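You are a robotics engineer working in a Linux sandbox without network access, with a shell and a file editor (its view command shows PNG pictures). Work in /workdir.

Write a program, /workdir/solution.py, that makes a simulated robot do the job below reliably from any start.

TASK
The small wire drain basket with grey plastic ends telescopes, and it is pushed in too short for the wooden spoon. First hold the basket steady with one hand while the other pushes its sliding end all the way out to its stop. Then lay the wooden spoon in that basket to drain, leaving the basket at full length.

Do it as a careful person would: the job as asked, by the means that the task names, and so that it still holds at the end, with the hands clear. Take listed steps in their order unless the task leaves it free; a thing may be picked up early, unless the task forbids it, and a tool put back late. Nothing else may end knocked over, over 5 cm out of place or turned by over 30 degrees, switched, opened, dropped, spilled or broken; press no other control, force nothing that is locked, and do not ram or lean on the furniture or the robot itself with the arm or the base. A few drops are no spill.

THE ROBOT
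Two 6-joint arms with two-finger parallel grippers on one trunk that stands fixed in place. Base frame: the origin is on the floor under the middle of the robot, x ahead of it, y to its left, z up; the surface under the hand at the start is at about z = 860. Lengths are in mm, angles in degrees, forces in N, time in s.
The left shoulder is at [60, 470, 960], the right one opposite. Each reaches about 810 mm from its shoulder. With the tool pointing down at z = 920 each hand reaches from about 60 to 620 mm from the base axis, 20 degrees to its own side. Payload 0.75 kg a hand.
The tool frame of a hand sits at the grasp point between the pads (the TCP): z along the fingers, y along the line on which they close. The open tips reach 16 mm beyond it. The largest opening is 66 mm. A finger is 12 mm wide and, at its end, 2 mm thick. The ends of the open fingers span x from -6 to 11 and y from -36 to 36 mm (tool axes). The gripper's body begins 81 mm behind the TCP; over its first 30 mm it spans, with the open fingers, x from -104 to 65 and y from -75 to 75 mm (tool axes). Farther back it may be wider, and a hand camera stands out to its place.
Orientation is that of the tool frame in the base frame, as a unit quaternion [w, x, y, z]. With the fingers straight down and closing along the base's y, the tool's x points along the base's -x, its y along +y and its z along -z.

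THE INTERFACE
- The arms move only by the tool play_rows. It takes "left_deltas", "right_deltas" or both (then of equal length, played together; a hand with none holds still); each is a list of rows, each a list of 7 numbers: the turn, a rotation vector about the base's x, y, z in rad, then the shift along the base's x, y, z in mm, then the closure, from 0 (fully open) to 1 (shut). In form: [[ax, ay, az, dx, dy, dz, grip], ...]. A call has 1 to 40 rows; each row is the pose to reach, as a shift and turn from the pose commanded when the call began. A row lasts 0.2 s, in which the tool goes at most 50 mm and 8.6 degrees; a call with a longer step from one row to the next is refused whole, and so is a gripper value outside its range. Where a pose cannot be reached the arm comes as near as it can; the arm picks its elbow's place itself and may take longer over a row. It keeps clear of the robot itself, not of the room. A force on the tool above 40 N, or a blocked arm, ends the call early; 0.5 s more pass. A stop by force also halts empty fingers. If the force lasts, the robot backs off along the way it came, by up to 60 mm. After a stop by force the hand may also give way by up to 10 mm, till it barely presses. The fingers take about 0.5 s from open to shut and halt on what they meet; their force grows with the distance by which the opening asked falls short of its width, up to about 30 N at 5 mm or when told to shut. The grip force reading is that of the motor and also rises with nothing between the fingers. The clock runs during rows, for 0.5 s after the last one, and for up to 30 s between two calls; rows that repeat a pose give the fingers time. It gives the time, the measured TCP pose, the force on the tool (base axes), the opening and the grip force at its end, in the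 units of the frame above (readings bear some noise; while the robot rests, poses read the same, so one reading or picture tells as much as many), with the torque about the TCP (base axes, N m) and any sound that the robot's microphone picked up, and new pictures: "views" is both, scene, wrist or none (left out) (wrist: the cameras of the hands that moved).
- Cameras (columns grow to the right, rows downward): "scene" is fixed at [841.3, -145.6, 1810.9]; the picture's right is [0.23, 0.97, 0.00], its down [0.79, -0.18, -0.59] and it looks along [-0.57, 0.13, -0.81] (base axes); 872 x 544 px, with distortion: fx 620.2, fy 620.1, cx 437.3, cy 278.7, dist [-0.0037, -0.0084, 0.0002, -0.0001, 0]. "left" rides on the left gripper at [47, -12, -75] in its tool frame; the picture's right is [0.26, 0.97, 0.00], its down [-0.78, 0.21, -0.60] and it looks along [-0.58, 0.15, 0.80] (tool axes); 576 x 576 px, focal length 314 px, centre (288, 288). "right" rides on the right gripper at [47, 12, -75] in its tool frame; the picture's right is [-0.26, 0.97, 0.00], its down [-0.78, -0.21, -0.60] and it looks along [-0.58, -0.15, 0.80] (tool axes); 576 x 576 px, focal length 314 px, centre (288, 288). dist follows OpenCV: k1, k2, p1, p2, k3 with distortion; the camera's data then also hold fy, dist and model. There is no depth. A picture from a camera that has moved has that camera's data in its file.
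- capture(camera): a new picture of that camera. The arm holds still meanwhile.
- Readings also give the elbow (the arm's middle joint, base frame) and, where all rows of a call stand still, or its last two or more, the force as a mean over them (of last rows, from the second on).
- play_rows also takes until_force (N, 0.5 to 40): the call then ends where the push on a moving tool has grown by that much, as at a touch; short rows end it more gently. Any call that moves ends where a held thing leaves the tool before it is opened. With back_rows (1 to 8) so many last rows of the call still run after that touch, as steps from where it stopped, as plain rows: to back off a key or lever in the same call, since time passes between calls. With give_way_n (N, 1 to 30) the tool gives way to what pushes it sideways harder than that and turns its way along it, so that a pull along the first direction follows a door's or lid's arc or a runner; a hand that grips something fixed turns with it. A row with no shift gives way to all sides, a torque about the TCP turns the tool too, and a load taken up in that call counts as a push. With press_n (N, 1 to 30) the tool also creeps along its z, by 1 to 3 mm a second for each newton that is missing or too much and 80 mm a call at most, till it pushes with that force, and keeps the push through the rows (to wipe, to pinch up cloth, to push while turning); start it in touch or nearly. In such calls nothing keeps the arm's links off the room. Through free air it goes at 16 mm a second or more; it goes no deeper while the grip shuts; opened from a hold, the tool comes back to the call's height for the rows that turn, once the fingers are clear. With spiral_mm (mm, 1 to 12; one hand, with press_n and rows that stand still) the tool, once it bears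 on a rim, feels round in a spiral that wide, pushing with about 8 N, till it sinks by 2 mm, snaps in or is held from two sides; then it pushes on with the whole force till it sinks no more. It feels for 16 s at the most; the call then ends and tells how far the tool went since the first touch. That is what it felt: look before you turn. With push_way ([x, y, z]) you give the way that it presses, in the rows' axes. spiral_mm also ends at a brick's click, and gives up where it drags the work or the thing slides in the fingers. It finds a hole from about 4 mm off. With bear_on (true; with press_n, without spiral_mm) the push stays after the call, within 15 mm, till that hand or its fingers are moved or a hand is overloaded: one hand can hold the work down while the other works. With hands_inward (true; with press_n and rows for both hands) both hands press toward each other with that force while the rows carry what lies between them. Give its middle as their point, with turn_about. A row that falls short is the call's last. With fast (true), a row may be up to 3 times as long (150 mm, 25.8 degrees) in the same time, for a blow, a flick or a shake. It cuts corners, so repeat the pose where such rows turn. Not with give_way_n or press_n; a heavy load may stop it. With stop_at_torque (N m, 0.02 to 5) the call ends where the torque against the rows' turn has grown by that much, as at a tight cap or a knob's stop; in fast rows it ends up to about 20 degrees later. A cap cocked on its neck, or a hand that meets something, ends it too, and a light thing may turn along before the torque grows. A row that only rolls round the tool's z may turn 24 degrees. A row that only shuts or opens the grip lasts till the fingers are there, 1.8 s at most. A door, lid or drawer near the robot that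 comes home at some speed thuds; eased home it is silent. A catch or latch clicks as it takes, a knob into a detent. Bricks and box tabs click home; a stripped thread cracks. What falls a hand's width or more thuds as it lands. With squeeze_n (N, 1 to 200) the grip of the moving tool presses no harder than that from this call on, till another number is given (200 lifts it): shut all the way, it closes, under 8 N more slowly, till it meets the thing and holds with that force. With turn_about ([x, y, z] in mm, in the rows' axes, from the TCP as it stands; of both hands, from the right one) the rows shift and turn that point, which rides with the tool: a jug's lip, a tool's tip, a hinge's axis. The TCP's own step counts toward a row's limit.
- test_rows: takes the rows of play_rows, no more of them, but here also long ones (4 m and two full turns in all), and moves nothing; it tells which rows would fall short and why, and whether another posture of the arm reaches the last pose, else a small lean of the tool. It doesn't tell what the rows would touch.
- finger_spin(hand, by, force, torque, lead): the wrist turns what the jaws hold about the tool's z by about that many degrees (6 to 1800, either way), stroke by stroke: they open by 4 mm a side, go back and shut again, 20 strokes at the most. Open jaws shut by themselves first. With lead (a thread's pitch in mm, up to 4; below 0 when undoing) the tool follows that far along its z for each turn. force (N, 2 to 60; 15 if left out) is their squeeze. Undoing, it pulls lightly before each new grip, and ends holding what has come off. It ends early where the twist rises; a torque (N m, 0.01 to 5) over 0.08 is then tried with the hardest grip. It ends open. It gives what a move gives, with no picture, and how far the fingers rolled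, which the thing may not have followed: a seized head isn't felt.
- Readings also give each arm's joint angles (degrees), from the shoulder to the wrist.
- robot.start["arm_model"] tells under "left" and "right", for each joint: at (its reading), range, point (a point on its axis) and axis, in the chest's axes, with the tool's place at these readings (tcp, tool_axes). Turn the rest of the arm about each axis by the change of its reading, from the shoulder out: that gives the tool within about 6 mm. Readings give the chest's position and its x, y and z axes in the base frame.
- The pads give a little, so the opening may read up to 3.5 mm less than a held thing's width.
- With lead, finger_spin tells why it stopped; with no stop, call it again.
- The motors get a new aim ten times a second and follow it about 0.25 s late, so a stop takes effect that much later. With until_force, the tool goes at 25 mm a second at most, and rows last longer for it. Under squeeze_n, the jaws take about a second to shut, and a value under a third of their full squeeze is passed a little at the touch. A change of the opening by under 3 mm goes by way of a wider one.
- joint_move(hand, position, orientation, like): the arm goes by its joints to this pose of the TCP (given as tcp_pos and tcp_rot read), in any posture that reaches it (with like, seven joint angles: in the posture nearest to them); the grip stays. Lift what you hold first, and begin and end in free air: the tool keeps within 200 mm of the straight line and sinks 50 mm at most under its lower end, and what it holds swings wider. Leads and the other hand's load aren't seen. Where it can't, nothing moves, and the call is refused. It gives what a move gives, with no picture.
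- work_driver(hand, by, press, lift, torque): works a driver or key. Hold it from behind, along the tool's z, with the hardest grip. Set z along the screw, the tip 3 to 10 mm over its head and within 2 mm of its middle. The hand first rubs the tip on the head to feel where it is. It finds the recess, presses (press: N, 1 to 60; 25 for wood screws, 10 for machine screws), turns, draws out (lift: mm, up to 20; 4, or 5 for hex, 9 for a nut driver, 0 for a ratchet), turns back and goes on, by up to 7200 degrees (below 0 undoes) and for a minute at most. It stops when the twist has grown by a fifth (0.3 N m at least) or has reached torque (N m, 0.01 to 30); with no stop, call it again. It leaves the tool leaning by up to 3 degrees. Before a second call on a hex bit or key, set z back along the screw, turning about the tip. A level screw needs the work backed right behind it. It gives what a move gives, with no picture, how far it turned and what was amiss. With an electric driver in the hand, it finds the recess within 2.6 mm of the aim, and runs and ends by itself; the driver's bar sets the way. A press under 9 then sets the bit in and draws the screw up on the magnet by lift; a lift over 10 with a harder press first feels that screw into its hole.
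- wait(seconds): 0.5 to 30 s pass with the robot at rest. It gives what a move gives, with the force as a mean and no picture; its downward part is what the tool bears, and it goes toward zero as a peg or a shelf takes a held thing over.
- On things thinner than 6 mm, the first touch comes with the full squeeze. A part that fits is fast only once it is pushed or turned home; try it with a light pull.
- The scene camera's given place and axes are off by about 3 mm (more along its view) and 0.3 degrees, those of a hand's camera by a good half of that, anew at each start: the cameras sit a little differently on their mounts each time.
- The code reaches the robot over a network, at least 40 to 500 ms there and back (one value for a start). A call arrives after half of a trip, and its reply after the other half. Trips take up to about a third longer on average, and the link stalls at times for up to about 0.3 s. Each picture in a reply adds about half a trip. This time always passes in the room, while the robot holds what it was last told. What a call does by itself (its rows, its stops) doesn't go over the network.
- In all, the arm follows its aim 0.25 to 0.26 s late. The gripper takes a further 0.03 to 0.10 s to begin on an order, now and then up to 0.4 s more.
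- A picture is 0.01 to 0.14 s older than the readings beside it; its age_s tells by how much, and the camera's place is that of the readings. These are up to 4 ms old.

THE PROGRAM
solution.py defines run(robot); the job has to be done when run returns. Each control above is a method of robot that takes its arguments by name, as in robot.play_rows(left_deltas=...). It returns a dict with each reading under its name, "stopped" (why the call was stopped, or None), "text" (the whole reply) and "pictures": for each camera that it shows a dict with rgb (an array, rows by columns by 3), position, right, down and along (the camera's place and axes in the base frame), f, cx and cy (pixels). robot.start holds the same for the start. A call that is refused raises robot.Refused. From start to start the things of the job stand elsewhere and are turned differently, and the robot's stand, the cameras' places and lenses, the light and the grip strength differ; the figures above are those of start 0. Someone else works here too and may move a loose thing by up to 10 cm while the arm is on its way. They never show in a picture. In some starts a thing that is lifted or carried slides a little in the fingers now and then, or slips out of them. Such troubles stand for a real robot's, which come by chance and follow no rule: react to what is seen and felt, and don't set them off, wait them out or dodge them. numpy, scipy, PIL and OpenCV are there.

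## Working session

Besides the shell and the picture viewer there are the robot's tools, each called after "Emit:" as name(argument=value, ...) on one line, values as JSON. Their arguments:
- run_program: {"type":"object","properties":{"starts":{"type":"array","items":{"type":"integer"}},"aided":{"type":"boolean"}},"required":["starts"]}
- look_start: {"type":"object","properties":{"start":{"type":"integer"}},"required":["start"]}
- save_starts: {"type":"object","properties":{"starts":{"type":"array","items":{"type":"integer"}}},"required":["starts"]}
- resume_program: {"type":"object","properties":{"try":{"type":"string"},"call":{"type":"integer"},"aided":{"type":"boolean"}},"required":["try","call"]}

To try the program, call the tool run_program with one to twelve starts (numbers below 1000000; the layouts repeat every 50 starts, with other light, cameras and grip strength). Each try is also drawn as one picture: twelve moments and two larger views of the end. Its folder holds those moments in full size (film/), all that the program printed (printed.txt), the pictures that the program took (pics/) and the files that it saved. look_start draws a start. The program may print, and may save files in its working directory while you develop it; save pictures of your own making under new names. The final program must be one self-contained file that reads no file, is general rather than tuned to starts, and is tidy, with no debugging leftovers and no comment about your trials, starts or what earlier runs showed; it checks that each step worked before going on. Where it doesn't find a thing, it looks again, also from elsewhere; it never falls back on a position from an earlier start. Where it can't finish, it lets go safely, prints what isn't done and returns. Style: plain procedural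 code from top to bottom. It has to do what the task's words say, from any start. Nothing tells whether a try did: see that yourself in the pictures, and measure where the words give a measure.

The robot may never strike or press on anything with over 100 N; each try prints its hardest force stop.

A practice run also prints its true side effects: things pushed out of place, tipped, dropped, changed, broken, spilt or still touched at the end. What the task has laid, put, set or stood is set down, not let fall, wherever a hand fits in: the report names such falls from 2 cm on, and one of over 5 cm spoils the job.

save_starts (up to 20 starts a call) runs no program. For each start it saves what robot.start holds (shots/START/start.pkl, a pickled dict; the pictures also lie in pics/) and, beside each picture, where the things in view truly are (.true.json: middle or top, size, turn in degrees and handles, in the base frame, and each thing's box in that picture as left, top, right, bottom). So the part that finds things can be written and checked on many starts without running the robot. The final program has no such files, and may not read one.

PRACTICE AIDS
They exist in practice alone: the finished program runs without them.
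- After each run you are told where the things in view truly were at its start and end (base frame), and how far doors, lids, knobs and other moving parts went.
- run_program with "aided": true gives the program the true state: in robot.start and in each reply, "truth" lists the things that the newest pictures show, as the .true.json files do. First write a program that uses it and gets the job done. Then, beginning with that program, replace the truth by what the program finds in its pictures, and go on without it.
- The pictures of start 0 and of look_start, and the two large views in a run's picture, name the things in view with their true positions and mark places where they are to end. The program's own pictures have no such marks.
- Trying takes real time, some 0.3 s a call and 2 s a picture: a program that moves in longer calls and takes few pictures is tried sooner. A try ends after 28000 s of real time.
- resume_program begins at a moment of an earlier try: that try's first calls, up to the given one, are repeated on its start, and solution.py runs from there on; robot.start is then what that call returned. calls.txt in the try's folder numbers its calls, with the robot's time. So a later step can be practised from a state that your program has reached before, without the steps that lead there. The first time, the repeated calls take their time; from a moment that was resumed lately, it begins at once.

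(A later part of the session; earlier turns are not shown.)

View /workdir/dev/slips_041.png

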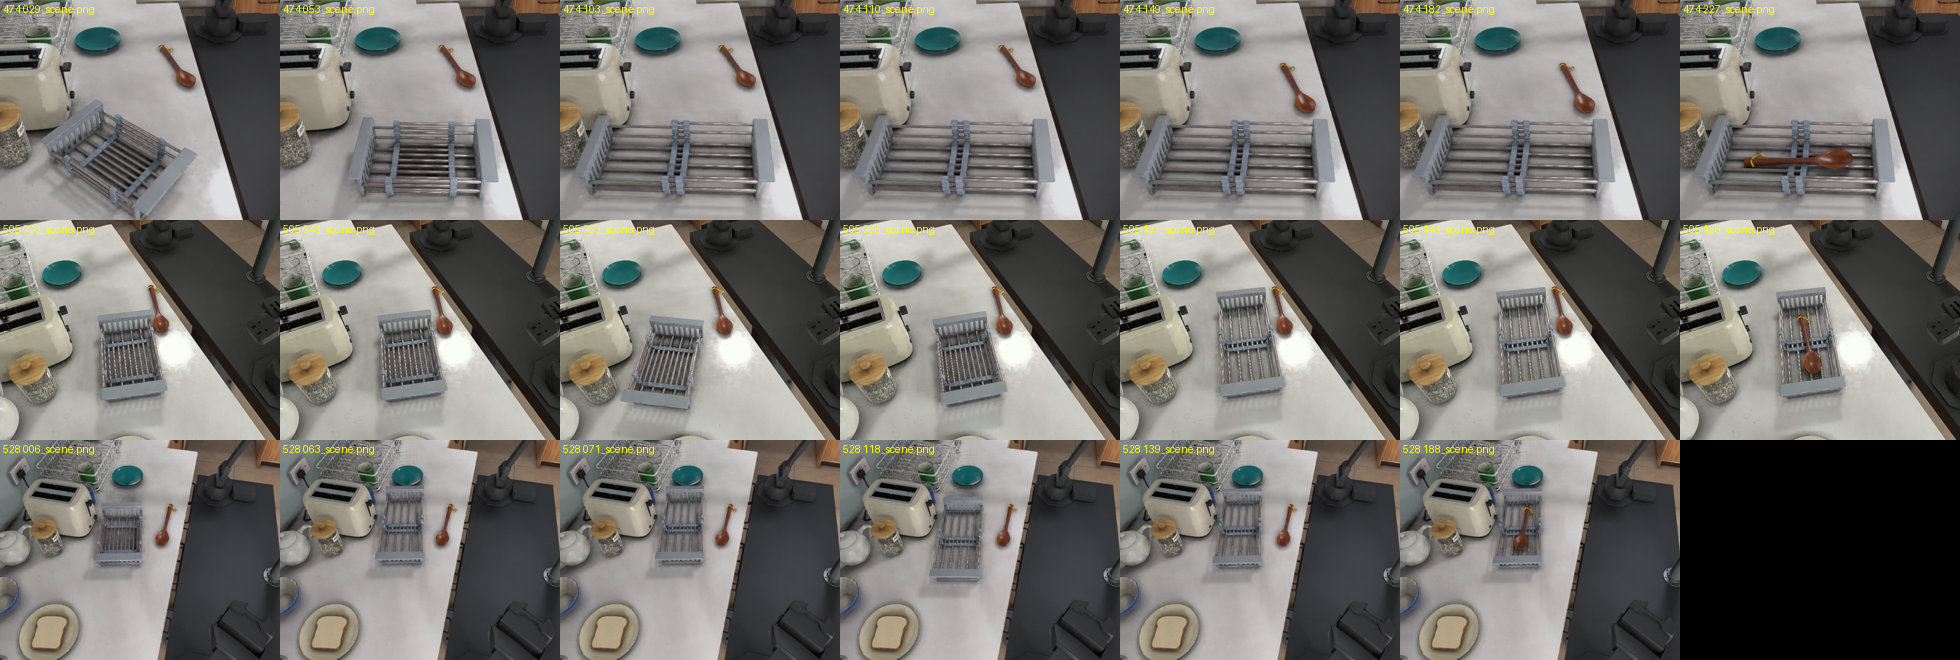

